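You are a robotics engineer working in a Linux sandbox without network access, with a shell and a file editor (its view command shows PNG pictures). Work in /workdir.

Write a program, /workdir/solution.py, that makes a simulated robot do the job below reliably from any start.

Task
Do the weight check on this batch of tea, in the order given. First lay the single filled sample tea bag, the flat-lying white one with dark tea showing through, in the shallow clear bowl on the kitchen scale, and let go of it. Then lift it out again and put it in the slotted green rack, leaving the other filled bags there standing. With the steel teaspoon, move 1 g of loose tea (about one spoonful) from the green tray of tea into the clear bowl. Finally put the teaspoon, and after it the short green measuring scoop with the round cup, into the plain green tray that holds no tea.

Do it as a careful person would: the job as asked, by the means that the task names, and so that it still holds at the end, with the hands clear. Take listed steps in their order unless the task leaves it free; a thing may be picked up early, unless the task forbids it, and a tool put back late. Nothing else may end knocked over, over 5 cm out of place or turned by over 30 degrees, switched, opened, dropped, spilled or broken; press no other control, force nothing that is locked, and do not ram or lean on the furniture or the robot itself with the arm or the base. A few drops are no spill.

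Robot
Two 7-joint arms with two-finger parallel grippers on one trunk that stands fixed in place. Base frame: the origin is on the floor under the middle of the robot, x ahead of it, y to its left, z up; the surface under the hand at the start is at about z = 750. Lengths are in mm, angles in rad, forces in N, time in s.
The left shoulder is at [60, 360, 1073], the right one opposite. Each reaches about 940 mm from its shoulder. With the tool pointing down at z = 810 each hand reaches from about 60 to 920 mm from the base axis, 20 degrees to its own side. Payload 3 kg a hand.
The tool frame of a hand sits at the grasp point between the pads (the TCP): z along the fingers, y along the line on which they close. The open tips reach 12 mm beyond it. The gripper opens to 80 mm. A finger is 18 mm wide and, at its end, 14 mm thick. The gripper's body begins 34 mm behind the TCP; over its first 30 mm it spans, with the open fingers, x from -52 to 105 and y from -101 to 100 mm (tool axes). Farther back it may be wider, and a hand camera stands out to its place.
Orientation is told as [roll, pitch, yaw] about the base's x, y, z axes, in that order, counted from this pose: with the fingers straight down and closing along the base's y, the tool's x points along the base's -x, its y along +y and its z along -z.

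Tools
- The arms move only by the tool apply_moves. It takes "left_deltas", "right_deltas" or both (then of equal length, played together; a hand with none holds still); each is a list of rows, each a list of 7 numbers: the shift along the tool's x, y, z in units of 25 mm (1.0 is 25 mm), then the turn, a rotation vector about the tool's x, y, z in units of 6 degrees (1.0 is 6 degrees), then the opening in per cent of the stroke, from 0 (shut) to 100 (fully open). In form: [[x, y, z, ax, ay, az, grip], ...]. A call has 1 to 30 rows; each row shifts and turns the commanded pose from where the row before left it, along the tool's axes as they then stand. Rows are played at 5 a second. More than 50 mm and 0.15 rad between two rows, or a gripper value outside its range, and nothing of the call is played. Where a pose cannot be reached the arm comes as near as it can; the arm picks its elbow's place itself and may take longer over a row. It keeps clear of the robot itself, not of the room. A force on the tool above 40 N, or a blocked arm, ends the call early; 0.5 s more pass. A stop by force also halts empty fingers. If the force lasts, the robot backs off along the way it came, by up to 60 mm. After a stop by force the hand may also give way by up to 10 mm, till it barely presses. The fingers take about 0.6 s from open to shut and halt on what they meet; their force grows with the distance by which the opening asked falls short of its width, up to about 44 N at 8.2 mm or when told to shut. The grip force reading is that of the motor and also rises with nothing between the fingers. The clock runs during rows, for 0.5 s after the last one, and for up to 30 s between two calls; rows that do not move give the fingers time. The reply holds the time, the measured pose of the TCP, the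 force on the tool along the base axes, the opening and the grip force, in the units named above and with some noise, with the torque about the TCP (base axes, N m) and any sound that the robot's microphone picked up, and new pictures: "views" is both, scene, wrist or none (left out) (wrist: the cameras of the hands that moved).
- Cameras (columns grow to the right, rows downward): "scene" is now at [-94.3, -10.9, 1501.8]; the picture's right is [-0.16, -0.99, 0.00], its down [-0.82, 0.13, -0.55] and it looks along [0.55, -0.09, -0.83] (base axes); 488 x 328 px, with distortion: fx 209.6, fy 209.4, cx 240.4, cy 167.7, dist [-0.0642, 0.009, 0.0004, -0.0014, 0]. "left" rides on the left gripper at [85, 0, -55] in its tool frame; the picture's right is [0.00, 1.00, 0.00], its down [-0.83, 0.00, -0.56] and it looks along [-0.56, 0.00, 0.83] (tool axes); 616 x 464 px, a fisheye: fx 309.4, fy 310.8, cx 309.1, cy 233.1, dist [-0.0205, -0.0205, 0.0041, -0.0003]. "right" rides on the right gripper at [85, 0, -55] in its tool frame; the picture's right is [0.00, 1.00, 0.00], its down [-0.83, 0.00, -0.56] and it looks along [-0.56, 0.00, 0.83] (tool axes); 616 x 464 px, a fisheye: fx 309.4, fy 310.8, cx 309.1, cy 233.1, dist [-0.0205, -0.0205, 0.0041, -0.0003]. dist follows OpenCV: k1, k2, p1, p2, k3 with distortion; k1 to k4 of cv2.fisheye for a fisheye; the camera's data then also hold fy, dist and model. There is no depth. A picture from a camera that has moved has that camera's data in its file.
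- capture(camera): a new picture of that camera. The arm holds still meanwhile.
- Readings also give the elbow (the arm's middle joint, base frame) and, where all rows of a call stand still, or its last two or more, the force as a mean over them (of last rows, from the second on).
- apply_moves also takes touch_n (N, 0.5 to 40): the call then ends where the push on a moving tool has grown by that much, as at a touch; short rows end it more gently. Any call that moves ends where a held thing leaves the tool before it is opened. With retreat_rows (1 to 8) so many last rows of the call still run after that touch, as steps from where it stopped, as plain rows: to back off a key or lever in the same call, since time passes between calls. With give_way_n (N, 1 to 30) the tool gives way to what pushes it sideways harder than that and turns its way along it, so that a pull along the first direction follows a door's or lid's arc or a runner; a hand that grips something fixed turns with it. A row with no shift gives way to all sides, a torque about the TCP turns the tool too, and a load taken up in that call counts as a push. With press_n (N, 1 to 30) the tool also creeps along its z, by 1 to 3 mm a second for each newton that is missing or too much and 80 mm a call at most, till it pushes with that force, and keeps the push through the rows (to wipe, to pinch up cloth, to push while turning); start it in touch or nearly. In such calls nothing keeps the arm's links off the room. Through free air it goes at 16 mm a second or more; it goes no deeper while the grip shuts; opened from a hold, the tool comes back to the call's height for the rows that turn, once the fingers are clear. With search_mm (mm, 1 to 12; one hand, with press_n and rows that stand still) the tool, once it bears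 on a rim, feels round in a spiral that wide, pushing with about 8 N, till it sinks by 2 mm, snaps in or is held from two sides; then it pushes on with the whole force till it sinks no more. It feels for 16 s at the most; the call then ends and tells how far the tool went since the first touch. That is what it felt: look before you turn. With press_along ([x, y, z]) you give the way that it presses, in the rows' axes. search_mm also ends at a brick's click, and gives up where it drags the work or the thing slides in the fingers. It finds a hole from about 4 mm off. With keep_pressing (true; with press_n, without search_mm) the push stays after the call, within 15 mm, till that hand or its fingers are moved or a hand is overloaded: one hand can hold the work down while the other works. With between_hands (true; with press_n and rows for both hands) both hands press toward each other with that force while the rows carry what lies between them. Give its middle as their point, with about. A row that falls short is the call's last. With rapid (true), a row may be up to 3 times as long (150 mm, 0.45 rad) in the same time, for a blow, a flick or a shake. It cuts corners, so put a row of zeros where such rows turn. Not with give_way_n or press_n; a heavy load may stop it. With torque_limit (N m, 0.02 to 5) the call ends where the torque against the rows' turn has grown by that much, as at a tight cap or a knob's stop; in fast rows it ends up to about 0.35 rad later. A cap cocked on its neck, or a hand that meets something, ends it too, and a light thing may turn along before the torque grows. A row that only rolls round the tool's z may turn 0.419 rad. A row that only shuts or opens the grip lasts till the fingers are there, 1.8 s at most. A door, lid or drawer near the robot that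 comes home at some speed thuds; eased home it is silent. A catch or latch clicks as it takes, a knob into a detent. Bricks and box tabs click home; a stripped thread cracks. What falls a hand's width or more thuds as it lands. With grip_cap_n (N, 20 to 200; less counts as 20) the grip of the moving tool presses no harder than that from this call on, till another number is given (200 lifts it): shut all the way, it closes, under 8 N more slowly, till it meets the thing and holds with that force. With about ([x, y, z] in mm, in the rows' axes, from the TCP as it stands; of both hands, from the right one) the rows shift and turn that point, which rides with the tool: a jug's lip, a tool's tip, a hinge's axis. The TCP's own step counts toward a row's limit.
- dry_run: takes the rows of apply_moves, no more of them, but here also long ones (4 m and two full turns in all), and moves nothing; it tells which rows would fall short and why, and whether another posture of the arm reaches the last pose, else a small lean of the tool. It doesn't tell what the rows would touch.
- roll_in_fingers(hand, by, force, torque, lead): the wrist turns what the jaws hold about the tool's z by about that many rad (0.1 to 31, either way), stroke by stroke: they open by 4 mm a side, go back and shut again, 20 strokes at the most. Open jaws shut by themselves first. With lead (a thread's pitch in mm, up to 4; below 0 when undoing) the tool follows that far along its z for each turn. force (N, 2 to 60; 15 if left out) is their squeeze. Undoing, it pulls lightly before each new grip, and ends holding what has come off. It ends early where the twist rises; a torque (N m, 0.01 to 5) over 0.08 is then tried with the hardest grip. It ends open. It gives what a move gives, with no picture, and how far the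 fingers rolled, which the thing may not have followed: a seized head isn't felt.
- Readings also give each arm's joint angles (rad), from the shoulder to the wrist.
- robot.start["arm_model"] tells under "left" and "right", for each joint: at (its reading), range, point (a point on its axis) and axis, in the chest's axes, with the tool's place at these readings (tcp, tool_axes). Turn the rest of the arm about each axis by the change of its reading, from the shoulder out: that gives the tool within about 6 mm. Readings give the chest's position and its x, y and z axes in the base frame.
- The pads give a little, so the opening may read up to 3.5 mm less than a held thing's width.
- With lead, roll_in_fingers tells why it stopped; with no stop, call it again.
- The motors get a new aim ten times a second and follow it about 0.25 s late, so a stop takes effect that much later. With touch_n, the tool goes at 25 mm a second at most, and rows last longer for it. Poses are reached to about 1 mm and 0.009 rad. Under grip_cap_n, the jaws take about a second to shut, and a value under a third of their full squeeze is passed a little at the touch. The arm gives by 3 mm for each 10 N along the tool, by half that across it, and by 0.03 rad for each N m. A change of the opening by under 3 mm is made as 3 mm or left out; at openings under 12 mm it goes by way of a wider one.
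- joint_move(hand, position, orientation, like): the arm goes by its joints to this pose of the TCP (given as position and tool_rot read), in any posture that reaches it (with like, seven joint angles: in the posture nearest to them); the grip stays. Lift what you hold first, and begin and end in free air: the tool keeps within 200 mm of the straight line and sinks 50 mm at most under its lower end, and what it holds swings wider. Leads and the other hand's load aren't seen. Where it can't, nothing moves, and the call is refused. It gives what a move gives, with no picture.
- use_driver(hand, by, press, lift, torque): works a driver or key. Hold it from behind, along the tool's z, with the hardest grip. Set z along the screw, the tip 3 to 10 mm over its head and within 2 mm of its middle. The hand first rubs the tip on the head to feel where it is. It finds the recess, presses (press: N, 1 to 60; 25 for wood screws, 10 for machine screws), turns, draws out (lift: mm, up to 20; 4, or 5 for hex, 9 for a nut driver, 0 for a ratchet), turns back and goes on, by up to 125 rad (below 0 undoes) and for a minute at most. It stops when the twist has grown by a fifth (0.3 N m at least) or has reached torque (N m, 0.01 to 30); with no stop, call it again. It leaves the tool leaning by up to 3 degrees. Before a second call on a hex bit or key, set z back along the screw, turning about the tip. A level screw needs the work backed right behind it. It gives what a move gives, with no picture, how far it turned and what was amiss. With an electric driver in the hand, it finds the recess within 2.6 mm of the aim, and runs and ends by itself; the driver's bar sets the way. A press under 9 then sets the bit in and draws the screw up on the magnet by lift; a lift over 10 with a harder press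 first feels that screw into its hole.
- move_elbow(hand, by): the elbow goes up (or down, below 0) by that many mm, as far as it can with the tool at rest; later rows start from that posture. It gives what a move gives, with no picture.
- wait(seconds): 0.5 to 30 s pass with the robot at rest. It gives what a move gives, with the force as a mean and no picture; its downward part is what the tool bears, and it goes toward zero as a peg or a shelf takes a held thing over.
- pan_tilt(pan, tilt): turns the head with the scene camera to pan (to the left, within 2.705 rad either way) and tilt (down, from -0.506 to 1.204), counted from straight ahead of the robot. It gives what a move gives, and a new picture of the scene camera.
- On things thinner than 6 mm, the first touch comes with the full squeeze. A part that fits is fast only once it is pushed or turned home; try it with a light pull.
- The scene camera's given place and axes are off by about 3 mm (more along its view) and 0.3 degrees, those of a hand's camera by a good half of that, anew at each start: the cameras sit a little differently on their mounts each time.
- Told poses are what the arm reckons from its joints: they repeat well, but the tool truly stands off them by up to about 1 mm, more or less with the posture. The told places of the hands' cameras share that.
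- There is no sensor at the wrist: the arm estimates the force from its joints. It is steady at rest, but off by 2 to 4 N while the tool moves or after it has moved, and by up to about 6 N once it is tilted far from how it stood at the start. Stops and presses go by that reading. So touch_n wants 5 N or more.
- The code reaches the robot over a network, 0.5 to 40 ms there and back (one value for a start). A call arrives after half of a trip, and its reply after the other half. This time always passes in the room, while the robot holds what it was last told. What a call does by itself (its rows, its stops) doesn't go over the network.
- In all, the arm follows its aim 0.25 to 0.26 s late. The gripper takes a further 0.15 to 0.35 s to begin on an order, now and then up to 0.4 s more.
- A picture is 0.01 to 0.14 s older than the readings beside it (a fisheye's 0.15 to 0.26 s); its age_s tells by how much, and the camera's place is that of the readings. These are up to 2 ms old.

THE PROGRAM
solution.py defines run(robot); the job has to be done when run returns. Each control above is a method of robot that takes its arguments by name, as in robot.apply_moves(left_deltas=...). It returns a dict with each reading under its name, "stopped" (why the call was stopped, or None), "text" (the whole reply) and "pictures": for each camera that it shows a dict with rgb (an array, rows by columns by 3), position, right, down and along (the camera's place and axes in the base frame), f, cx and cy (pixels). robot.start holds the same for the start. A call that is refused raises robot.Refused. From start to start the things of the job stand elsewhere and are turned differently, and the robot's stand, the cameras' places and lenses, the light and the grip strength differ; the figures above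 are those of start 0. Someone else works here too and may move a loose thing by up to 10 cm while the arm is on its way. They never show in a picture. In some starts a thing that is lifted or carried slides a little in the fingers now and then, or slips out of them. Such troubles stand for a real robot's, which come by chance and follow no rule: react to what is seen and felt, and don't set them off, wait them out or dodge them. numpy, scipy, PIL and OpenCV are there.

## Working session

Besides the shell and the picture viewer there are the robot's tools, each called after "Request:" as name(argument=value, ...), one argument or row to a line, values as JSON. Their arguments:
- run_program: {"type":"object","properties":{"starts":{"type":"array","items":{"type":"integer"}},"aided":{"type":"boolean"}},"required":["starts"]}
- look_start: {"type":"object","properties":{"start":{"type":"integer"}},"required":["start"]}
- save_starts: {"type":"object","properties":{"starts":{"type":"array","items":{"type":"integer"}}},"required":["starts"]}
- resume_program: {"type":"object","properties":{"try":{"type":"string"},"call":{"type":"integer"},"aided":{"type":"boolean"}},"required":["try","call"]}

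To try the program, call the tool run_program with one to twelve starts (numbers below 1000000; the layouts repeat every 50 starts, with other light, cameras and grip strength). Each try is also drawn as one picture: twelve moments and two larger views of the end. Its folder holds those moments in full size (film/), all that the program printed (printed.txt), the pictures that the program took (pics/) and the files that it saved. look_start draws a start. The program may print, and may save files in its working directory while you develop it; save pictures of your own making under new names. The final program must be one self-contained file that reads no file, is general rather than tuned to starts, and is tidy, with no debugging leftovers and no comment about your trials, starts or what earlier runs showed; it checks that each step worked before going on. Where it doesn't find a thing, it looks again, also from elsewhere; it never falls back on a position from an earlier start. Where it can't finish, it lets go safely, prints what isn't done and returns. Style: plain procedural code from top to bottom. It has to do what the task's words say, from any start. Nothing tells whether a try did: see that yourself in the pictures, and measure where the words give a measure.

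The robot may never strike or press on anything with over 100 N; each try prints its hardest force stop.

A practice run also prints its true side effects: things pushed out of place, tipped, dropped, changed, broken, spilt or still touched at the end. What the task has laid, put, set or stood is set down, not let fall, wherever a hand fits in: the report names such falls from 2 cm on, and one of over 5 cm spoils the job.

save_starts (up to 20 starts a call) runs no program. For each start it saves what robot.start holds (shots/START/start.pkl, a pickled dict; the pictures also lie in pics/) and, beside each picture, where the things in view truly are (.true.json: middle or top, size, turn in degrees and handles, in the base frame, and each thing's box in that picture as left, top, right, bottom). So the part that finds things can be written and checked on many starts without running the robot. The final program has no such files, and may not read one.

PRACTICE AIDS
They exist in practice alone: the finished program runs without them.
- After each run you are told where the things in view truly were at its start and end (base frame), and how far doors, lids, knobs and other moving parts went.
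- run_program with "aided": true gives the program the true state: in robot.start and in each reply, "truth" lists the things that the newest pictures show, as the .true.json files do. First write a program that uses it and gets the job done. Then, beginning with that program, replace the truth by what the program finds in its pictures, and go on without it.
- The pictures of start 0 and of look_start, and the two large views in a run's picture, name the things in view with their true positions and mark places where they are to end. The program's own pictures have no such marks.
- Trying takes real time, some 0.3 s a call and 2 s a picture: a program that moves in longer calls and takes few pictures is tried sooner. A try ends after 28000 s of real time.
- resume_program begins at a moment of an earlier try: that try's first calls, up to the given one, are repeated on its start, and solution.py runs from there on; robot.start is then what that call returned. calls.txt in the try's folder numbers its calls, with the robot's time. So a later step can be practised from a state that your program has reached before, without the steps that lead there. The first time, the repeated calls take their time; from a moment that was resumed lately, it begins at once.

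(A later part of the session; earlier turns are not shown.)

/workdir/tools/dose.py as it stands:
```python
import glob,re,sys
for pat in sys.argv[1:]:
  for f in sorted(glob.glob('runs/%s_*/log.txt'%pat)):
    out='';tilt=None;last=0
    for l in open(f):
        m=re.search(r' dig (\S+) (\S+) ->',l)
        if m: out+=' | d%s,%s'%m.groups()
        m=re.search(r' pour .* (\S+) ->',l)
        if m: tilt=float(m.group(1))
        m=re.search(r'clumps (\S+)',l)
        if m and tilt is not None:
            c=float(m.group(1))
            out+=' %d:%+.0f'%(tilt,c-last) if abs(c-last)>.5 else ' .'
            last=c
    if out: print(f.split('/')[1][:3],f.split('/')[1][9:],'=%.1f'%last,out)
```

```bash
cd /workdir; cat dev/t8.py dev/t0.py; cat dev/dbg.py; python3 tools/dose.py 076; tail -30 runs/076_start1/log.txt | cut -c1-220
```

```text
def run(robot):
    job = new_job(robot); DBG.job = job
    take_stock(job)
    for kind in ('plain tray', 'bowl', 'tea tray'):
        locate(job, kind)
    k = int(abs(robot.start['right_position'][0]) * 10)
    r1 = (58, 62, 66)[k % 3]; d = (2, 6)[k // 3 % 2]
    spots = itertools.cycle([(-5, -26, 0), (-5, 24, 0), (-30, 0, 0), (10, 0, 0)])
    for beside, reach in ((0, 78), (-30, r1), (30, r1), (0, 72 + d), (-30, r1 + d), (30, r1 + d), (-30, r1 + 2 * d), (30, r1 + 2 * d), (0, 72 + 2 * d)):
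        try:
            hold_spoon(job, SLIP_FOR_SPOONING)
            weigh_by_eye(job)
            dig(job, beside, reach)
            weigh_by_eye(job)
            yaw = spoon_yaw(job)
            pour(job, job.things['bowl'][:3] + turn(yaw) @ next(spots), yaw, 64, dwell=3); weigh_by_eye(job)
            job.laden = False
        except Mishap as m:
            print(m); recover(job)
    recover(job)

def setup(robot):
    job = SimpleNamespace(robot=robot, reply=robot.start, opening={'left': 80, 'right': robot.start['right_opening']}, camera_shift=np.zeros(3),
                          gains=np.ones(3), things={}, held=None, fallen=False, digs=0, doubts=[])
    DBG.job = job
    return job
def side_views(job):
    pose = job.things['spoon']
    for side in (90, -90):
        for lean in (-10,):
            yaw = pose[3] + side
            hand = unwound(hand_with_camera_at(pose[:3] + turn(yaw) @ [-130, 0, 150], yaw, lean))
            log('side view', hand, within_reach(hand))
            travel(job, hand, opening=80); look(job)


# ---- debugging wrapper (dev only)
import pickle, sys, functools
np.set_printoptions(precision=1, suppress=True, linewidth=200)
DBG = SimpleNamespace(n=0, truth=None, job=None, log=open('log.txt', 'w', buffering=1), depth=0)
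NAME={'tea tray':'tea tray','plain tray':'bright green tray','rack':'slotted rack','basket':'pink basket','bowl':'weighing bowl','bag':'sample tea bag','spoon':'teaspoon','scoop':'measuring scoop'}
def log(*a):
    t = DBG.job.reply['t'] if DBG.job else 0
    print('%6.1f' % t, ' ' * DBG.depth, *a, file=DBG.log)
def truepose(k):
    for t in DBG.truth or []:
        if t['name']==NAME[k]:
            c=np.array([*t['centre'],t.get('yaw',0)],float)
            if k in('tea tray','plain tray','rack','basket','bowl'): c[3]+=90
            if k=='bag': c[3]-=90
            if k=='rack': c[0]-=163
            if k=='scoop': c[:3]=placed(c,[-11.7,0,0])
            return c, t.get('tilt')
def look(job):
    DBG.job = job
    ease_arm(job)
    move(job, [], rest=1)
    r = job.robot.capture(camera='right'); picture = r['pictures']['right']
    DBG.n += 1; DBG.truth = r.get('truth')
    f = sys._getframe(1)
    picture = shifted_camera(picture, job.camera_shift)
    d = dict(picture); d['truth'] = DBG.truth; d['last'] = {k: v for k, v in job.reply.items() if k not in ('pictures', 'truth')}; d['side'] = 'right'
    d['things'] = dict(job.things); d['hand'] = hand_pose(job); d['shift'] = job.camera_shift; d['gains'] = job.gains
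    pickle.dump(d, open(f'p{DBG.n:03d}_{f.f_code.co_name}.pkl', 'wb'))
    picture['maps'] = colour_maps(picture, job.gains, job.reply['right_opening'])
    return picture
def fmt(v):
    if isinstance(v, SimpleNamespace): return 'job' if hasattr(v, 'robot') else 'grip(%s spin %s lean %s roll %s)' % (v.offset, v.spin, v.lean, v.roll)
    if isinstance(v, dict): return 'pic'
    if callable(v): return v.__name__
    if isinstance(v, list) and v and isinstance(v[0], SimpleNamespace): return '..'
    if isinstance(v, str) and v.startswith('stopped'): return v[:70]
    if isinstance(v, (list, range)) and len(v) > 4 or isinstance(v, np.ndarray) and v.size > 6: return '..'
    if isinstance(v, float): return '%.2f' % v
    if isinstance(v, tuple): return '(' + ' '.join(fmt(x) for x in v) + ')'
    return str(v)
def traced(name, after=None):
    fn = globals()[name]
    @functools.wraps(fn)
    def w(job, *a, **k):
        DBG.job = job; DBG.depth += 1
        try: r = fn(job, *a, **k)
        except Exception as e:
            DBG.depth -= 1; log(name, *map(fmt, a), '!!', repr(e)[:200]); raise
        DBG.depth -= 1
        extra = after(job, r, *a) if after else ''
        if extra is not None: log(name, *map(fmt, a), '->', fmt(r), extra)
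        return r
    globals()[name] = w
def _spot(job, r, pic, kind, middle, reach):
    if reach > 200: return None
    t = truepose(kind)
    if not t: return 'p%d' % DBG.n
    e = r[0] - t[0]; e[3] = wrap(e[3]); return 'p%d err %s tilt %s' % (DBG.n, e[[0, 1, 3]], t[1])
def _state(job, r, *a): return 'hand %s open %.1f f %.0f elbow %s' % (hand_pose(job), job.reply['right_opening'], job.reply['right_finger_force'], np.array(job.reply['right_elbow']).round())
def _meas(job, r, *a):
    t = truepose('spoon'); h = hand_pose(job)
    if not t or r is None: return 'p%d' % DBG.n
    return 'p%d truetilt %s mytilt %.1f open %.1f' % (DBG.n, t[1], 20 + r[1] - h[4], job.reply['right_opening'])
def _move(job, r, goals, *a):
    return None if not r else 'hand %s F %s open %.1f' % (hand_pose(job), job.reply['right_force'], job.reply['right_opening'])
traced('spot', _spot); traced('move', _move); traced('check_in_passing', lambda j, r, *a: None)
traced('survey', lambda j, r, *a: str({k: v.round().tolist() for k, v in j.things.items()}))
traced('calibrate_camera', lambda j, r: 'shift %s bowl err %s' % (j.camera_shift, truepose('bowl') and (j.things['bowl'] - truepose('bowl')[0])[:2]))
for n in ('pick_up', 'set_down', 'recover', 'approach'): traced(n, _state)
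traced('measure_spoon', _meas); traced('weigh_by_eye', lambda j, r: 'clumps %.1f p%d' % (r / GRAMS_PER_AREA / 40, DBG.n))
traced('roll_of_spoon', lambda j, r: 'tilt %s' % (truepose('spoon') or [0, None])[1])
for n in ('drag', 'turn_spoon_over', 'choose_grip', 'choose_drop', 'dig', 'pour', 'park_spoon', 'persist'): traced(n)
traced('unwind', lambda j, r: 'joints %s hand %s' % (np.round(j.reply['right_joint angles'], 2).tolist(), hand_pose(j)))
traced('change_posture', lambda j, r, *a: 'joints %s hand %s' % (np.round(j.reply['right_joint angles'], 2).tolist(), hand_pose(j)))
076 0 =24.6  | d0,78 64:+9 . | d-30,62 . 64:+4 . | d30,62 . 64:+2 . | d0,74 . 64:+2 . | d-30,64 . 64:+1 . | d30,64 . 64:+4 . | d-30,66 . . . | d0,76 . 64:+3
076 1 =13.0  | d0,78 64:+8 . | d-30,66 . 64:+5 . | d30,66 . 64:+1 . | d0,78 .
076 11 =34.8  | d0,78 64:+8 . | d-30,62 . 64:+2 . | d30,62 . 64:+5 64:-1 | d0,74 . 64:+6 . | d-30,64 . 64:+3 . | d30,64 . 64:+1 . | d-30,66 . 64:+3 . | d30,66 . 64:+4 . | d0,76 . 64:+2
076 14 =48.1  | d0,78 64:+16 . | d-30,58 . 64:+4 64:-1 | d30,58 . 64:+5 64:+1 | d0,78 . 64:+2 . | d-30,64 . 64:+2 . | d30,64 . 64:+5 64:-1 | d-30,70 . 64:+5 64:+1 | d30,70 . 64:+2 . | d0,84 . 64:+6
076 177 =25.5  | d0,78 64:+15 . | d0,74 . 64:+3 . | d-30,60 . 64:+1 . | d30,60 . 64:+2 . | d-30,62 . 64:+2 . | d30,62 . . . | d0,76 . 64:+4
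076 20 =27.2  | d0,78 64:+9 . | d-30,58 . 64:+2 . | d30,58 . 64:+2 . | d0,78 . 64:+4 . | d-30,64 . 64:+1 . | d30,64 . 64:+3 . | d-30,70 . 64:+1 . | d30,70 . 64:+1 . | d0,84 . 64:+6
076 22 =37.0  | d0,78 64:+6 . | d-30,62 . 64:+8 . | d30,62 . 64:+2 . | d0,78 . 64:+2 . | d-30,68 . 64:+1 . | d30,68 . 64:+5 . | d-30,74 . 64:+3 . | d30,74 . 64:+3 . | d0,84 . 64:+7
076 4 =41.1  | d0,78 64:+8 . | d-30,62 . 64:+2 . | d30,62 . 64:+1 . | d0,78 . 64:+7 . | d-30,68 . 64:+3 . | d30,68 . 64:+8 . | d-30,74 . 64:+3 . | d30,74 . 64:+3 . | d0,84 . 64:+7
  79.6    choose_grip spoon .. -> grip([-15.   0.  16.] spin 180 lean 20 roll 0) 
  84.8    spot pic spoon [553.2 -92.8 750.  -28.4] 120 -> ([552.5 -92.1 750.  -29.8] 0.12) p13 err [ 0.5  0.9 -0.8] tilt 0
  84.8   approach spoon .. -> grip([-15.   0.  16.] spin 180 lean 20 roll 0) hand [539.5 -85.6 821.4 151.5  19.7  -0.4] open 25.9 f 0 elbow [ 254. -287. 1325.]
  90.8   move [array([539.7, -85.1, 758. , 150.9,  20. ,   0. ])] -> stopped in row 13 (right hand): the force on the tool changed by as mu hand [539.1 -85.5 764.9 150.6  20.    0.1] F [-0.6, 0.4, 0.1] open 25.9
  95.7  pick_up spoon .. -> None hand [546.3 -85.3 826.2 150.6  19.9   0.1] open 6.2 f 27 elbow [ 254. -287. 1325.]
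  98.0  measure_spoon -> [ 0.8  0.7 -0.1] p14 truetilt 1 mytilt 0.5 open 6.2
 101.8  weigh_by_eye -> 0.0 clumps 0.0 p15
 111.2  dig 0 78 -> None 
 113.5  weigh_by_eye -> 0.0 clumps 0.0 p16
 122.0  pour [ 723.8 -288.6  750. ] 1.20 64 -> None 
 124.7  weigh_by_eye -> 0.62639827 clumps 7.5 p17
 128.2  measure_spoon -> [ 1.4  1.1 -1. ] p18 truetilt 1 mytilt 0.5 open 6.0
 131.8  weigh_by_eye -> 0.6349892 clumps 7.6 p19
 141.2  dig -30 66 -> None 
 143.2  weigh_by_eye -> 0.63771564 clumps 7.6 p20
 151.6  pour [ 722.8 -238.6  750. ] 1.20 64 -> None 
 153.8  weigh_by_eye -> 1.0309255 clumps 12.3 p21
 157.3  measure_spoon -> [1.8 0.9 0.2] p22 truetilt 1 mytilt -0.2 open 6.0
 161.0  weigh_by_eye -> 1.0338885 clumps 12.3 p23
 170.3  dig 30 66 -> None 
 172.6  weigh_by_eye -> 1.0289868 clumps 12.2 p24
 181.2  pour [ 698.3 -263.1  750. ] 1.20 64 -> None 
 183.6  weigh_by_eye -> 1.1117417 clumps 13.2 p25
 187.2  measure_spoon -> [2.6 1.1 1.5] p26 truetilt 1 mytilt 0.2 open 6.0
 190.8  weigh_by_eye -> 1.0996946 clumps 13.1 p27
 200.3  dig 0 78 -> None 
 202.5  weigh_by_eye -> 1.0925549 clumps 13.0 p28
 208.0  pour [ 738.3 -262.3  750. ] 1.20 64 !! Mishap('the hand did not get there')
 208.9   unwind -> None joints [-0.01, 1.25, 0.46, 0.51, -0.3, 2.12, -2.92] hand [ 704.7 -263.2  910.   181.1  -40.1    0.3]
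 208.9  recover !! Mishap('the spoon cannot be tipped over the tea tray')
```

```bash
cd /workdir; cat src/c_motion.py src/d_find.py
```

```text
# ---------------------------------------------------------------- moving

def hand_pose(job, side='right'):
    roll, lean, yaw = np.degrees(job.reply[side + '_tool_rot'])
    hand = np.array([*job.reply[side + '_position'], yaw, lean, roll])
    return unwound(hand) if side == 'right' else hand


def raised(hand, by):
    return hand + [0, 0, by, 0, 0, 0]


def rows_along(start, goals, opening, step, twist):
    rows = []
    for goal in goals:
        change = np.asarray(goal, float) - start
        count = int(max(np.linalg.norm(change[:3]) / step, np.linalg.norm(change[3:]) / twist)) + 1
        poses = np.linspace(start, goal, count + 1)
        for before, after in zip(poses, poses[1:]):
            frame = axes(*before[3:])
            spin = Rotation.from_matrix(frame.T @ axes(*after[3:])).as_rotvec(degrees=True)
            rows.append([*((after - before)[:3] @ frame / 25), *(spin / 6), opening / 0.8])
        start = poses[-1]
    return [[float(value) for value in row] for row in rows]


def move(job, goals, opening=None, step=35, twist=7, rest=0, side='right', **options):
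    """Move the hand through these poses and rest there for some rows. Returns why it stopped early, if it did."""
    if opening is not None:
        job.opening[side] = opening
    rows = rows_along(hand_pose(job, side), goals, job.opening[side], step, twist)
    rows += [[0.0] * 6 + [job.opening[side] / 0.8]] * rest
    for first in range(0, len(rows), 30):
        job.reply = job.robot.apply_moves(**{side + '_deltas': rows[first:first + 30]}, **options)
        if job.reply['stopped']:
            return job.reply['stopped']
    return None


def move_freely(job, goals, side='right', **options):
    """A move that should meet nothing and arrive."""
    stopped = move(job, goals, side=side, **options)
    if stopped:
        raise Mishap(stopped)
    if goals and np.abs(hand_pose(job, side) - goals[-1]).max() > 8:
        raise Mishap('the hand did not get there')


def drawn_in(hand):
    """The pose, shifted toward the shoulder if it is out of reach."""
    toward = (SHOULDER - hand[:3]) * [1, 1, 0]
    return hand if within_reach(hand) else hand + [*toward / np.linalg.norm(toward) * (stretch(hand) - 700), 0, 0, 0]


def travel(job, goal, load=(), pivot=(0, 0, 0), **options):
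    """Go up, across and down to a pose, keeping the hand and the points of its load clear of everything.

    The pivot is the point of the tool that goes straight while the hand turns.
    """
    start, goal = hand_pose(job), unwound(goal)
    body = np.vstack([HAND, finger_points(job.reply['right_opening']), *load])
    way = np.linspace(start, goal, 25)
    way[:, :3] += np.linspace(carried(start, pivot), carried(goal, pivot), 25) - [carried(hand, pivot) for hand in way]
    detour = [drawn_in(hand) for hand in way[4:-1:4] if abs(goal[3] - start[3]) > 60 or not within_reach(hand)]
    lacks = [(hand[2], 22 - headroom(job.things, carried(hand, body), 12)) for hand in [*way, *detour]]
    if max(lack for _, lack in lacks) <= 0:
        return move_freely(job, [*detour, goal], **options)
    height = max(z + lack for z, lack in lacks)
    move_freely(job, [raised(hand, max(height - hand[2], 0)) for hand in (start, *detour, goal)] + [goal], **options)


def wound_up(job):
    """Whether the shoulder has swung far round or the wrist is flipping over: the arm then soon meets its stops."""
    _, _, shoulder, _, forearm, wrist, _ = job.reply['right_joint angles']
    return abs(shoulder) > 1.4 or (abs(forearm) > 1.2 and wrist < -0.03)


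def change_posture(job, hand, like):
    """Go to a pose by the joints, in a posture like this one, if the arm finds a way."""
    with contextlib.suppress(job.robot.Refused):
        job.reply = job.robot.joint_move(hand='right', position=hand[:3].tolist(), like=[float(q) for q in like],
                                         orientation=np.radians(wrap(hand[:2:-1])).tolist())


def ease_arm(job):
    """Keep the elbow up and the wrist bent the usual way, with the hand where it is."""
    if abs(job.reply['right_joint angles'][2]) > 0.45:
        job.reply = job.robot.move_elbow(hand='right', by=200)
    if wound_up(job):
        trunk, pitch, shoulder, elbow, forearm, wrist, twist = job.reply['right_joint angles']
        eased = np.clip(forearm, -1.5, 1.5)
        like = [trunk + shoulder, pitch, 0, elbow, eased, max(wrist, 0.15), twist + forearm - eased]
        change_posture(job, hand_pose(job), like)


def straighten_wrist(job):
    """Tilt the hand a little toward the line of the forearm, if the wrist is bent backward."""
    hand, (*_, wrist, twist) = hand_pose(job), job.reply['right_joint angles']
    tilt = Rotation.from_rotvec(np.clip(-wrist, 0, 0.1) * np.array([np.sin(twist), np.cos(twist), 0]))
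    angles = Rotation.from_matrix(axes(*hand[3:]) @ tilt.as_matrix() @ DOWN).as_euler('ZYX', degrees=True)
    move(job, [unwound([*hand[:3], *angles])])


def unwind(job):
    """Get a wound-up arm back to its usual posture: near where it is, or else high over the table."""
    for _ in range(4):
        if wound_up(job):
            move(job, [raised(hand_pose(job), max(0, TABLE + 120 - hand_pose(job)[2]))])
            straighten_wrist(job)
            ease_arm(job)
    if wound_up(job):
        move(job, [raised(hand_pose(job), 1040 - hand_pose(job)[2])])
        change_posture(job, np.array([600, -200, 1000, 0, 0, 0]), [0.2, 0.3, 0, 1.7, 0, 1.1, 0.2])


def reachable(job, goal):
    rows = rows_along(hand_pose(job), [raised(goal, 80), goal], job.opening['right'], 150, 30)
    return 'fall short' not in job.robot.dry_run(right_deltas=rows)['text']


def cheapest(job, options):
    """Of (cost, hand pose, ...) options, the one with the least cost that the arm can take."""
    for option in sorted(options, key=lambda option: option[0])[:25]:
        if reachable(job, option[1]):
            return option
    return None


def shifted_camera(picture, shift):
    return {**picture, 'position': picture['position'] + shift @ [picture['right'], picture['down'], picture['along']]}


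def look(job):
    """A picture from the right hand, once it has come to rest."""
    ease_arm(job)
    move(job, [], rest=1)
    picture = job.robot.capture(camera='right')['pictures']['right']
    picture['maps'] = colour_maps(picture, job.gains, job.reply['right_opening'])
    return shifted_camera(picture, job.camera_shift)


# ---------------------------------------------------------------- finding the things

CONTAINERS = ('tea tray', 'plain tray', 'rack', 'basket', 'bowl')
LOOSE = ('bag', 'spoon', 'scoop')
LEAST_LIKENESS = {'tea tray': 0.55, 'plain tray': 0.6, 'rack': 0.7, 'basket': 0.33, 'bowl': 0.6,
                  'bag': 0.62, 'bag in bowl': 0.45, 'spoon': 0.5, 'spoon in tray': 0.47, 'scoop': 0.75,
                  'scoop in tray': 0.52, 'fallen scoop': 0.8}
LEAST_IN_PASSING = {'tea tray': 0.17, 'plain tray': 0.23, 'rack': 0.3, 'bowl': 0.4}
# Where a thing looks different: the container, the shape to look for there, and how far from its middle.
LOOKS_INSIDE = {'bag': ('bowl', 'bag in bowl', 18), 'spoon': ('plain tray', 'spoon in tray', 90),
                'scoop': ('plain tray', 'scoop in tray', 110)}
VIEW_HEIGHT = {'tea tray': 320, 'plain tray': 320, 'rack': 280, 'basket': 340, 'bowl': 250,
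               'bag': 200, 'spoon': 200, 'scoop': 190}
OVERVIEWS = np.array([[560, -380, 1030, 0, 20, 0], [690, -350, 1030, 0, 10, 0], [690, -30, 1030, 0, 8, 0],
                      [560, -50, 1030, 0, 20, 0], [500, 130, 1030, 0, 12, 0]], float)
OTHER_OVERVIEWS = np.array([[480, 60, 960, 0, 15, 0], [620, 60, 990, 0, 0, 0], [660, -160, 980, 0, 10, 0],
                            [480, -180, 960, 0, 15, 0], [480, -450, 960, 0, 15, 0], [640, -450, 990, 0, 10, 0],
                            [800, -300, 1010, 170, 25, 0], [780, -50, 1010, 180, 25, 0]], float)


def inside(pose, place, things):
    x, y, _ = (pose[:3] - things[place][:3]) @ turn(things[place][3])
    middle, length, width, _, _ = BOXES[place][2]
    return abs(x - middle) < length and abs(y) < width and pose[2] < TABLE + 46


def lies_in(job, kind, place):
    return inside(job.things[kind], place, job.things)


def spot(job, picture, kind, middle, reach):
    """Pose of a thing in a picture, and by how much its likeness is above the least that counts."""
    supports = without(job.things, *LOOSE) if kind in LOOSE else {}
    pose, score = search(picture, kind, middle, reach, supports)
    found = [(pose, score - LEAST_LIKENESS[kind])]
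    if kind == 'scoop' and found[0][1] <= 0:
        pose, score = search(picture, 'fallen scoop', middle, reach, supports)
        if ground(supports, pose[:3], 8) == TABLE:
            found.append((pose, min(score - LEAST_LIKENESS['fallen scoop'], 0.01)))
    place, shape, spread = LOOKS_INSIDE.get(kind, (None, None, None))
    if place in supports and np.linalg.norm(supports[place][:2] - middle[:2]) < reach:
        pose, score = search(picture, shape, supports[place], spread, supports)
        if inside(pose, place, supports):
            found.append((pose, score - LEAST_LIKENESS[shape]))
    return max(found, key=lambda entry: entry[1])


def survey(job, kinds):
    """Look over the table for these things, from a second round of places if any of them doesn't show."""
    for overviews in (OVERVIEWS, OTHER_OVERVIEWS):
        pictures = []
        for hand in overviews:
            travel(job, hand, opening=80)
            pictures.append(look(job))
        missing = []
        for kind in kinds:
            found = [spot(job, picture, kind, picture['position'] + [40, 0, 0], 260) for picture in pictures]
            pose, surplus = max(found, key=lambda entry: entry[1])
            if surplus > 0:
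                job.things[kind] = pose
            else:
                missing.append(kind)
        kinds = missing
        if not kinds:
            return
    raise Mishap('the ' + ' and the '.join(kinds) + ' cannot be found')


def hand_with_camera_at(place, yaw, lean):
    return np.array([*(place - axes(yaw, lean) @ CAMERA), yaw, lean, 0])


def viewpoint(job, kind):
    """A pose within reach from which the camera sees a thing from as straight above as it can."""
    pose, height = job.things[kind], VIEW_HEIGHT[kind]
    for lean in range(15, -30, -5):
        hand = hand_with_camera_at(pose[:3] + [-height * np.tan(np.radians(22 - lean)), 0, height], 0, lean)
        hand[1] -= min(0, off_the_wall(job.things, hand))
        if within_reach(hand):
            break
    return hand


def locate(job, kind):
    """Measure a thing from close above. If it isn't where it was, search the table for it."""
    for _ in range(4):
        before = job.things[kind]
        travel(job, viewpoint(job, kind), opening=80)
        picture = look(job)
        pose, surplus = spot(job, picture, kind, before, 130)
        if surplus <= 0:
            survey(job, [kind])
            continue
        job.things[kind] = pose
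        if np.linalg.norm(pose[:2] - before[:2]) < 45:
            return picture
    raise Mishap(f'the {kind} cannot be made out')


def check_in_passing(job, picture, kind):
    """See that a container is still in its place. The hand hides part of it, so it isn't doubted more than twice."""
    before = job.things[kind]
    pose, score = search(picture, kind, before, 110, {})
    still = likeness(picture, kind, before)
    elsewhere = score > still + 0.1 and np.linalg.norm(pose[:2] - before[:2]) > 12
    if (elsewhere or still < LEAST_IN_PASSING[kind]) and job.doubts.count(kind) < 2:
        job.doubts.append(kind)
        raise Mishap(f'the {kind} seems to have been moved')


def calibrate_camera(job):
    """Find how the camera sits on its mount: seen from two sides, the bowl has to show at one and the same place."""
    bowl = job.things['bowl']
    pictures = []
    for yaw in (-90, 90):
        travel(job, hand_with_camera_at(bowl[:3] + UP * 235, yaw, 22))
        pictures.append(look(job))

    def misfit(guess):
        pose = bowl + [*guess[3:], 0, 0]
        return -sum(likeness(shifted_camera(picture, guess[:3]), 'bowl', pose) for picture in pictures) / 2

    best = minimize(misfit, np.zeros(5), method='Powell', bounds=[(-12, 12)] * 5, options={'xtol': 0.05, 'ftol': 1e-5})
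    if -best.fun > LEAST_LIKENESS['bowl']:
        job.camera_shift = job.camera_shift + best.x[:3]
        job.things['bowl'] = bowl + [*best.x[3:], 0, 0]
```

```bash
cd /workdir; cat src/a_head.py
```

```text
"""Weight check of a batch of tea, done with the right arm and its hand camera.

Lengths are in mm and angles in degrees. The pose of a thing is [x, y, z of what it stands on, yaw].
The pose of a hand is [x, y, z of its TCP, yaw, lean, roll].
"""
import contextlib
import itertools
from types import SimpleNamespace

import cv2
import numpy as np
from scipy.optimize import minimize
from scipy.spatial.transform import Rotation

TABLE = 750.0
DOWN = np.diag([-1.0, 1.0, -1.0])
UP = np.array([0.0, 0.0, 1.0])


class Mishap(Exception):
    """An attempt at a step went wrong."""


# ---------------------------------------------------------------- geometry

def turn(yaw=0.0, pitch=0.0, roll=0.0):
    return Rotation.from_euler('ZYX', [yaw, pitch, roll], degrees=True).as_matrix()


def axes(yaw=0.0, lean=0.0, roll=0.0):
    """Axes of a hand that points down. A positive lean raises its camera."""
    return turn(yaw, lean, roll) @ DOWN


def wrap(angle, period=360.0):
    return (angle + period / 2) % period - period / 2


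def ramp(value, low, high):
    return np.clip((value - low) / (high - low), 0.0, 1.0)


def placed(pose, points):
    """Points given in a thing's own axes, in the base frame."""
    return np.asarray(points, float) @ turn(pose[3]).T + pose[:3]


def lattice(xs, ys, zs):
    return np.stack(np.meshgrid(xs, ys, zs, indexing='ij'), axis=-1).reshape(-1, 3).astype(float)


def oblong(length, width, z):
    return np.array([[length, -width, 2 * z], [length, width, 2 * z], [-length, width, 2 * z],
                     [-length, -width, 2 * z], [length, -width, 2 * z]]) / 2


def arc(radius, z, first=0.0, last=360.0):
    angles = np.radians(np.linspace(first, last, 37))
    return np.column_stack([radius * np.cos(angles), radius * np.sin(angles), np.full(37, z)])


def mirrored(half):
    """Closed outline from its left half, which is listed from the front end to the back end."""
    half = np.array(half, float)
    return np.vstack([half, half[::-1] * [1, -1, 1], half[:1]])


def trace(outline, spacing):
    """Evenly spaced points on a counter-clockwise outline, and its outward normals there."""
    along = np.concatenate([[0], np.cumsum(np.linalg.norm(np.diff(outline, axis=0), axis=1))])
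    marks = np.linspace(0, along[-1], int(along[-1] / spacing) + 1)
    ends = np.column_stack([np.interp(marks, along, outline[:, k]) for k in range(3)])
    normals = np.cross(np.diff(ends, axis=0), UP)
    return (ends[1:] + ends[:-1]) / 2, normals / np.linalg.norm(normals, axis=1, keepdims=True)


def edge(colour, outline, spacing, inside, outside, weight=1.0):
    """Part of a shape: the colour is there just inside the outline, and is not there just outside it."""
    points, normals = trace(outline, spacing)
    inner = np.vstack([points - depth * normals for depth in inside])
    outer = np.vstack([points + depth * normals for depth in outside])
    weights = np.concatenate([np.full(len(inner), 0.5 / len(inner)), np.full(len(outer), -0.5 / len(outer))])
    return colour, np.vstack([inner, outer]), weight * weights


def fill(colour, points, weight):
    """Part of a shape: the colour is there at all these points."""
    return colour, points, np.full(len(points), weight / len(points))


# ---------------------------------------------------------------- what the things look like

SPOON_OUTLINE = mirrored([[69.5, 1.2, 7.5], [68.7, 4.9, 7.3], [65, 8.7, 7], [58.6, 12, 6.8], [51, 14.2, 6.8],
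                          [44, 14.6, 7.2], [36.6, 13.4, 8], [30.6, 10.9, 9], [26.4, 7.2, 10.3], [23.6, 3, 11.3],
                          [18, 2.3, 12], [9, 2, 11], [-15, 3, 7], [-45, 4, 2.5], [-66, 4.2, 2], [-70, 2.5, 3]])
UPTURNED_OUTLINE = SPOON_OUTLINE @ [[1, 0, -0.097], [0, 1, 0], [0, 0, -1]] + 15.2 * UP
SCOOP_OUTLINE = np.vstack([[[49, -4.5, 25], [49, 4.5, 25]], arc(25.2, 25, 17, 343), [[49, -4.5, 25]]])
RACK_FRONT = np.array([[40, 151, 41], [-75, 151, 43], [-85, 125, 45], [-85, -125, 45], [-75, -151, 43], [40, -151, 41]])
TRAY = [edge('greenish', oblong(289, 155, 60), 6, (2, 6), (2, 5), 0.5),
        fill('green', trace(oblong(262, 128, 57), 8)[0], 0.25)]
STAIN = lattice([15, 25, 35], [-20, -10, 0, 10, 20], [12])
TRAY_INSIDE = lattice(np.arange(-100, 101, 10), np.arange(-36, 37, 12), [30])

# For each kind of thing: its parts, and the angle after which it looks the same again.
SHAPES = {
    'tea tray': (TRAY + [fill('dark', TRAY_INSIDE, 0.25)], 180),
    'plain tray': (TRAY + [fill('greenish', TRAY_INSIDE, 0.25)], 180),
    'rack': ([edge('pale', RACK_FRONT, 4, (2, 6, 10), (2, 6, 10))], 360),
    'basket': ([edge('pink', oblong(312, 136, 73), 6, (2, 5), (2, 6))], 180),
    'bowl': ([edge('white', arc(79.5, 70), 4, (2, 6, 12), (2, 6), 0.8),
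              fill('white', lattice(np.arange(-45, 46, 15), np.arange(-45, 46, 15), [45]), 0.2)], 1),
    'bag': ([edge('grey', oblong(100, 72, 6), 4, (3, 8, 16), (3, 8), 0.95),
             fill('dim', STAIN, 0.05), fill('dim', STAIN * [-1, 1, 1], -0.05)], 360),
    'bag in bowl': ([edge('dim', oblong(42, 64, 14) + [25, 0, 0], 4, (4, 9, 15), (5, 10)),
                     fill('coloured', trace(oblong(58, 80, 14) + [25, 0, 0], 4)[0], -3)], 360),
    'spoon': ([edge('steel', SPOON_OUTLINE, 2, (1.2, 2.2), (1.5, 4, 7), 0.85),
               fill('steel', lattice(np.arange(34, 61, 4), [-6, -2, 2, 6], [8]), 0.15)], 360),
    'upturned spoon': ([edge('steel', UPTURNED_OUTLINE, 2, (1.2, 2.2), (1.5, 4, 7), 0.85),
                        fill('steel', lattice(np.arange(34, 61, 4), [-6, -2, 2, 6], [6]), 0.15)], 360),
    'scoop': ([edge('greenish', SCOOP_OUTLINE, 2, (1.5, 4), (1.5, 4, 8), 0.8),
               fill('greenish', lattice(np.arange(28, 47, 3), [-2, 2], [25]), 0.1),
               fill('green', arc(18, 22), 0.1)], 360),
    'fallen scoop': ([edge('greenish', arc(1, 22) * [26, 19, 1], 2, (3, 7, 11), (5, 10, 18, 28), 0.85),
                      fill('green', arc(8, 22), 0.15)], 180),
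    'spoon in tray': ([edge('not green', SPOON_OUTLINE, 2, (1.2, 2.2), (1.5, 4, 7))], 360),
    'scoop in tray': ([edge('contour', arc(25.2, 25), 2, (0,), (-6, -4, 4))], 1),
}
SPOON_ROLLS = {roll: (SPOON_OUTLINE - 7 * UP) @ turn(0, 0, roll).T + 7 * UP for roll in range(-18, 19, 6)}
SHAPES.update({('spoon', roll): ([edge('steel', outline, 2, (0.6, 1.5), (0.6, 1.5, 3))], 360)
               for roll, outline in SPOON_ROLLS.items()})


# ---------------------------------------------------------------- how much room the things and the hand take

# Rounded boxes (middle x, half length, half width, corner radius, height). A box that is lower than the
# one before it is a hollow in that one.
TRAY_BOXES = [(0, 145, 78, 8, 60), (0, 131, 64, 8, 42), (0, 125, 58, 8, 22), (0, 119, 52, 8, 3)]
BOXES = {
    'tea tray': TRAY_BOXES[:2],
    'plain tray': TRAY_BOXES,
    'bare tea tray': TRAY_BOXES,
    'rack': [(162, 247, 151, 10, 47), (-66, 18, 120, 0, 64), (157, 205, 117, 0, 26), (232, 177, 130, 0, 126)],
    'basket': [(0, 156, 68, 8, 73), (63, 93, 50, 0, 95)],
    'bowl': [(0, 112, 112, 112, 32), (0, 80, 80, 80, 70), (0, 70, 70, 70, 54), (0, 61, 61, 61, 43),
             (0, 52, 52, 52, 35)],
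    'bag': [(0, 50, 36, 0, 17)],
    'spoon': [(-22, 48, 5, 0, 12), (47, 23, 15, 12, 13)],
    'scoop': [(36, 13, 7, 0, 24), (0, 26, 26, 26, 25)],
}
HAND = np.vstack([lattice([-23, 0, 23], np.linspace(-101, 101, 27), [-34]),
                  lattice([-31, 31], np.linspace(-101, 101, 27), [-50, -75, -100]),
                  lattice([-52, -40], [-18, -6, 6, 18], [-46, -84]),
                  lattice([75, 88, 100, 113], [-19, -6, 6, 19], [-52, -85])])
CAMERA = np.array([85.0, 0.0, -55.0])
SHOULDER = np.array([60.0, -360.0, 1073.0])


def ground(things, points, margin=0.0):
    """Height of the table, or of what stands on it, under these points; things count as wider by the margin."""
    top = np.full(points.shape[:-1], TABLE)
    for kind, pose in things.items():
        local = (points - pose[:3]) @ turn(pose[3])
        relief, before = np.full(top.shape, -np.inf), 0
        for middle, length, width, radius, height in BOXES[kind]:
            x, y = np.abs(local[..., 0] - middle) - length + radius, np.abs(local[..., 1]) - width + radius
            outside = np.hypot(np.maximum(x, 0), np.maximum(y, 0)) + np.minimum(np.maximum(x, y), 0) - radius
            relief[outside < (margin if height > before else -margin)] = height
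            before = height
        top = np.maximum(top, pose[2] + relief)
    return top


def without(things, *kinds):
    return {kind: pose for kind, pose in things.items() if kind not in kinds}


def carried(hand, points):
    """Points given in the tool's axes, in the base frame."""
    return np.asarray(points, float) @ axes(*hand[3:]).T + hand[:3]


def finger_points(opening):
    tips = lattice([-9, 0, 9], opening / 2 + np.array([0, 7, 14]), [12, -10])
    knuckles = lattice([-10, 10], [opening / 2 + 26], [-22])
    one = np.vstack([tips, knuckles])
    return np.vstack([one, one * [1, -1, 1]])


def headroom(things, points, margin):
    """How far these points may sink before one of them meets something."""
    return np.min(points[..., 2] - ground(things, points, margin))


def slack(things, hand, opening):
    """How far the hand may sink from this pose. Nearly shut fingers go into a thing, which keeps room for them."""
    fingers = carried(hand, finger_points(opening))
    if opening < 16:
        fingers[:, 2] = np.maximum(fingers[:, 2], TABLE + 32)
    return min(headroom(things, carried(hand, HAND), 5) - 3, headroom(things, fingers, 2) + 1)


def off_the_wall(things, hand):
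    """Room between the hand and the wall at the table's right end, which is a metre from the rack."""
    return carried(hand, HAND)[:, 1].min() - (things['rack'][1] - 980)


def fits(things, hand, opening):
    return within_reach(hand) and slack(things, hand, opening) >= 0 and off_the_wall(things, hand) >= 0


def easy_yaw(hand):
    """The hand's yaw at which the wrist stands in the middle of its range."""
    return 45 + np.degrees(np.arctan2(hand[1] - SHOULDER[1], hand[0] - SHOULDER[0]))


def unwound(hand):
    """The same pose, with its yaw counted the way the wrist can get there."""
    hand = np.array(hand, float)
    hand[3] = easy_yaw(hand) + wrap(hand[3] - easy_yaw(hand))
    return hand


def stretch(hand):
    """Distance from the shoulder to the wrist; the arm is straight at about 720."""
    wrist = (carried(hand, [0, 0, -207]) - SHOULDER) @ axes(*hand[3:])
    return np.hypot(np.hypot(wrist[0], wrist[1]) - 88, wrist[2])


def within_reach(hand):
    return stretch(hand) < 712
```

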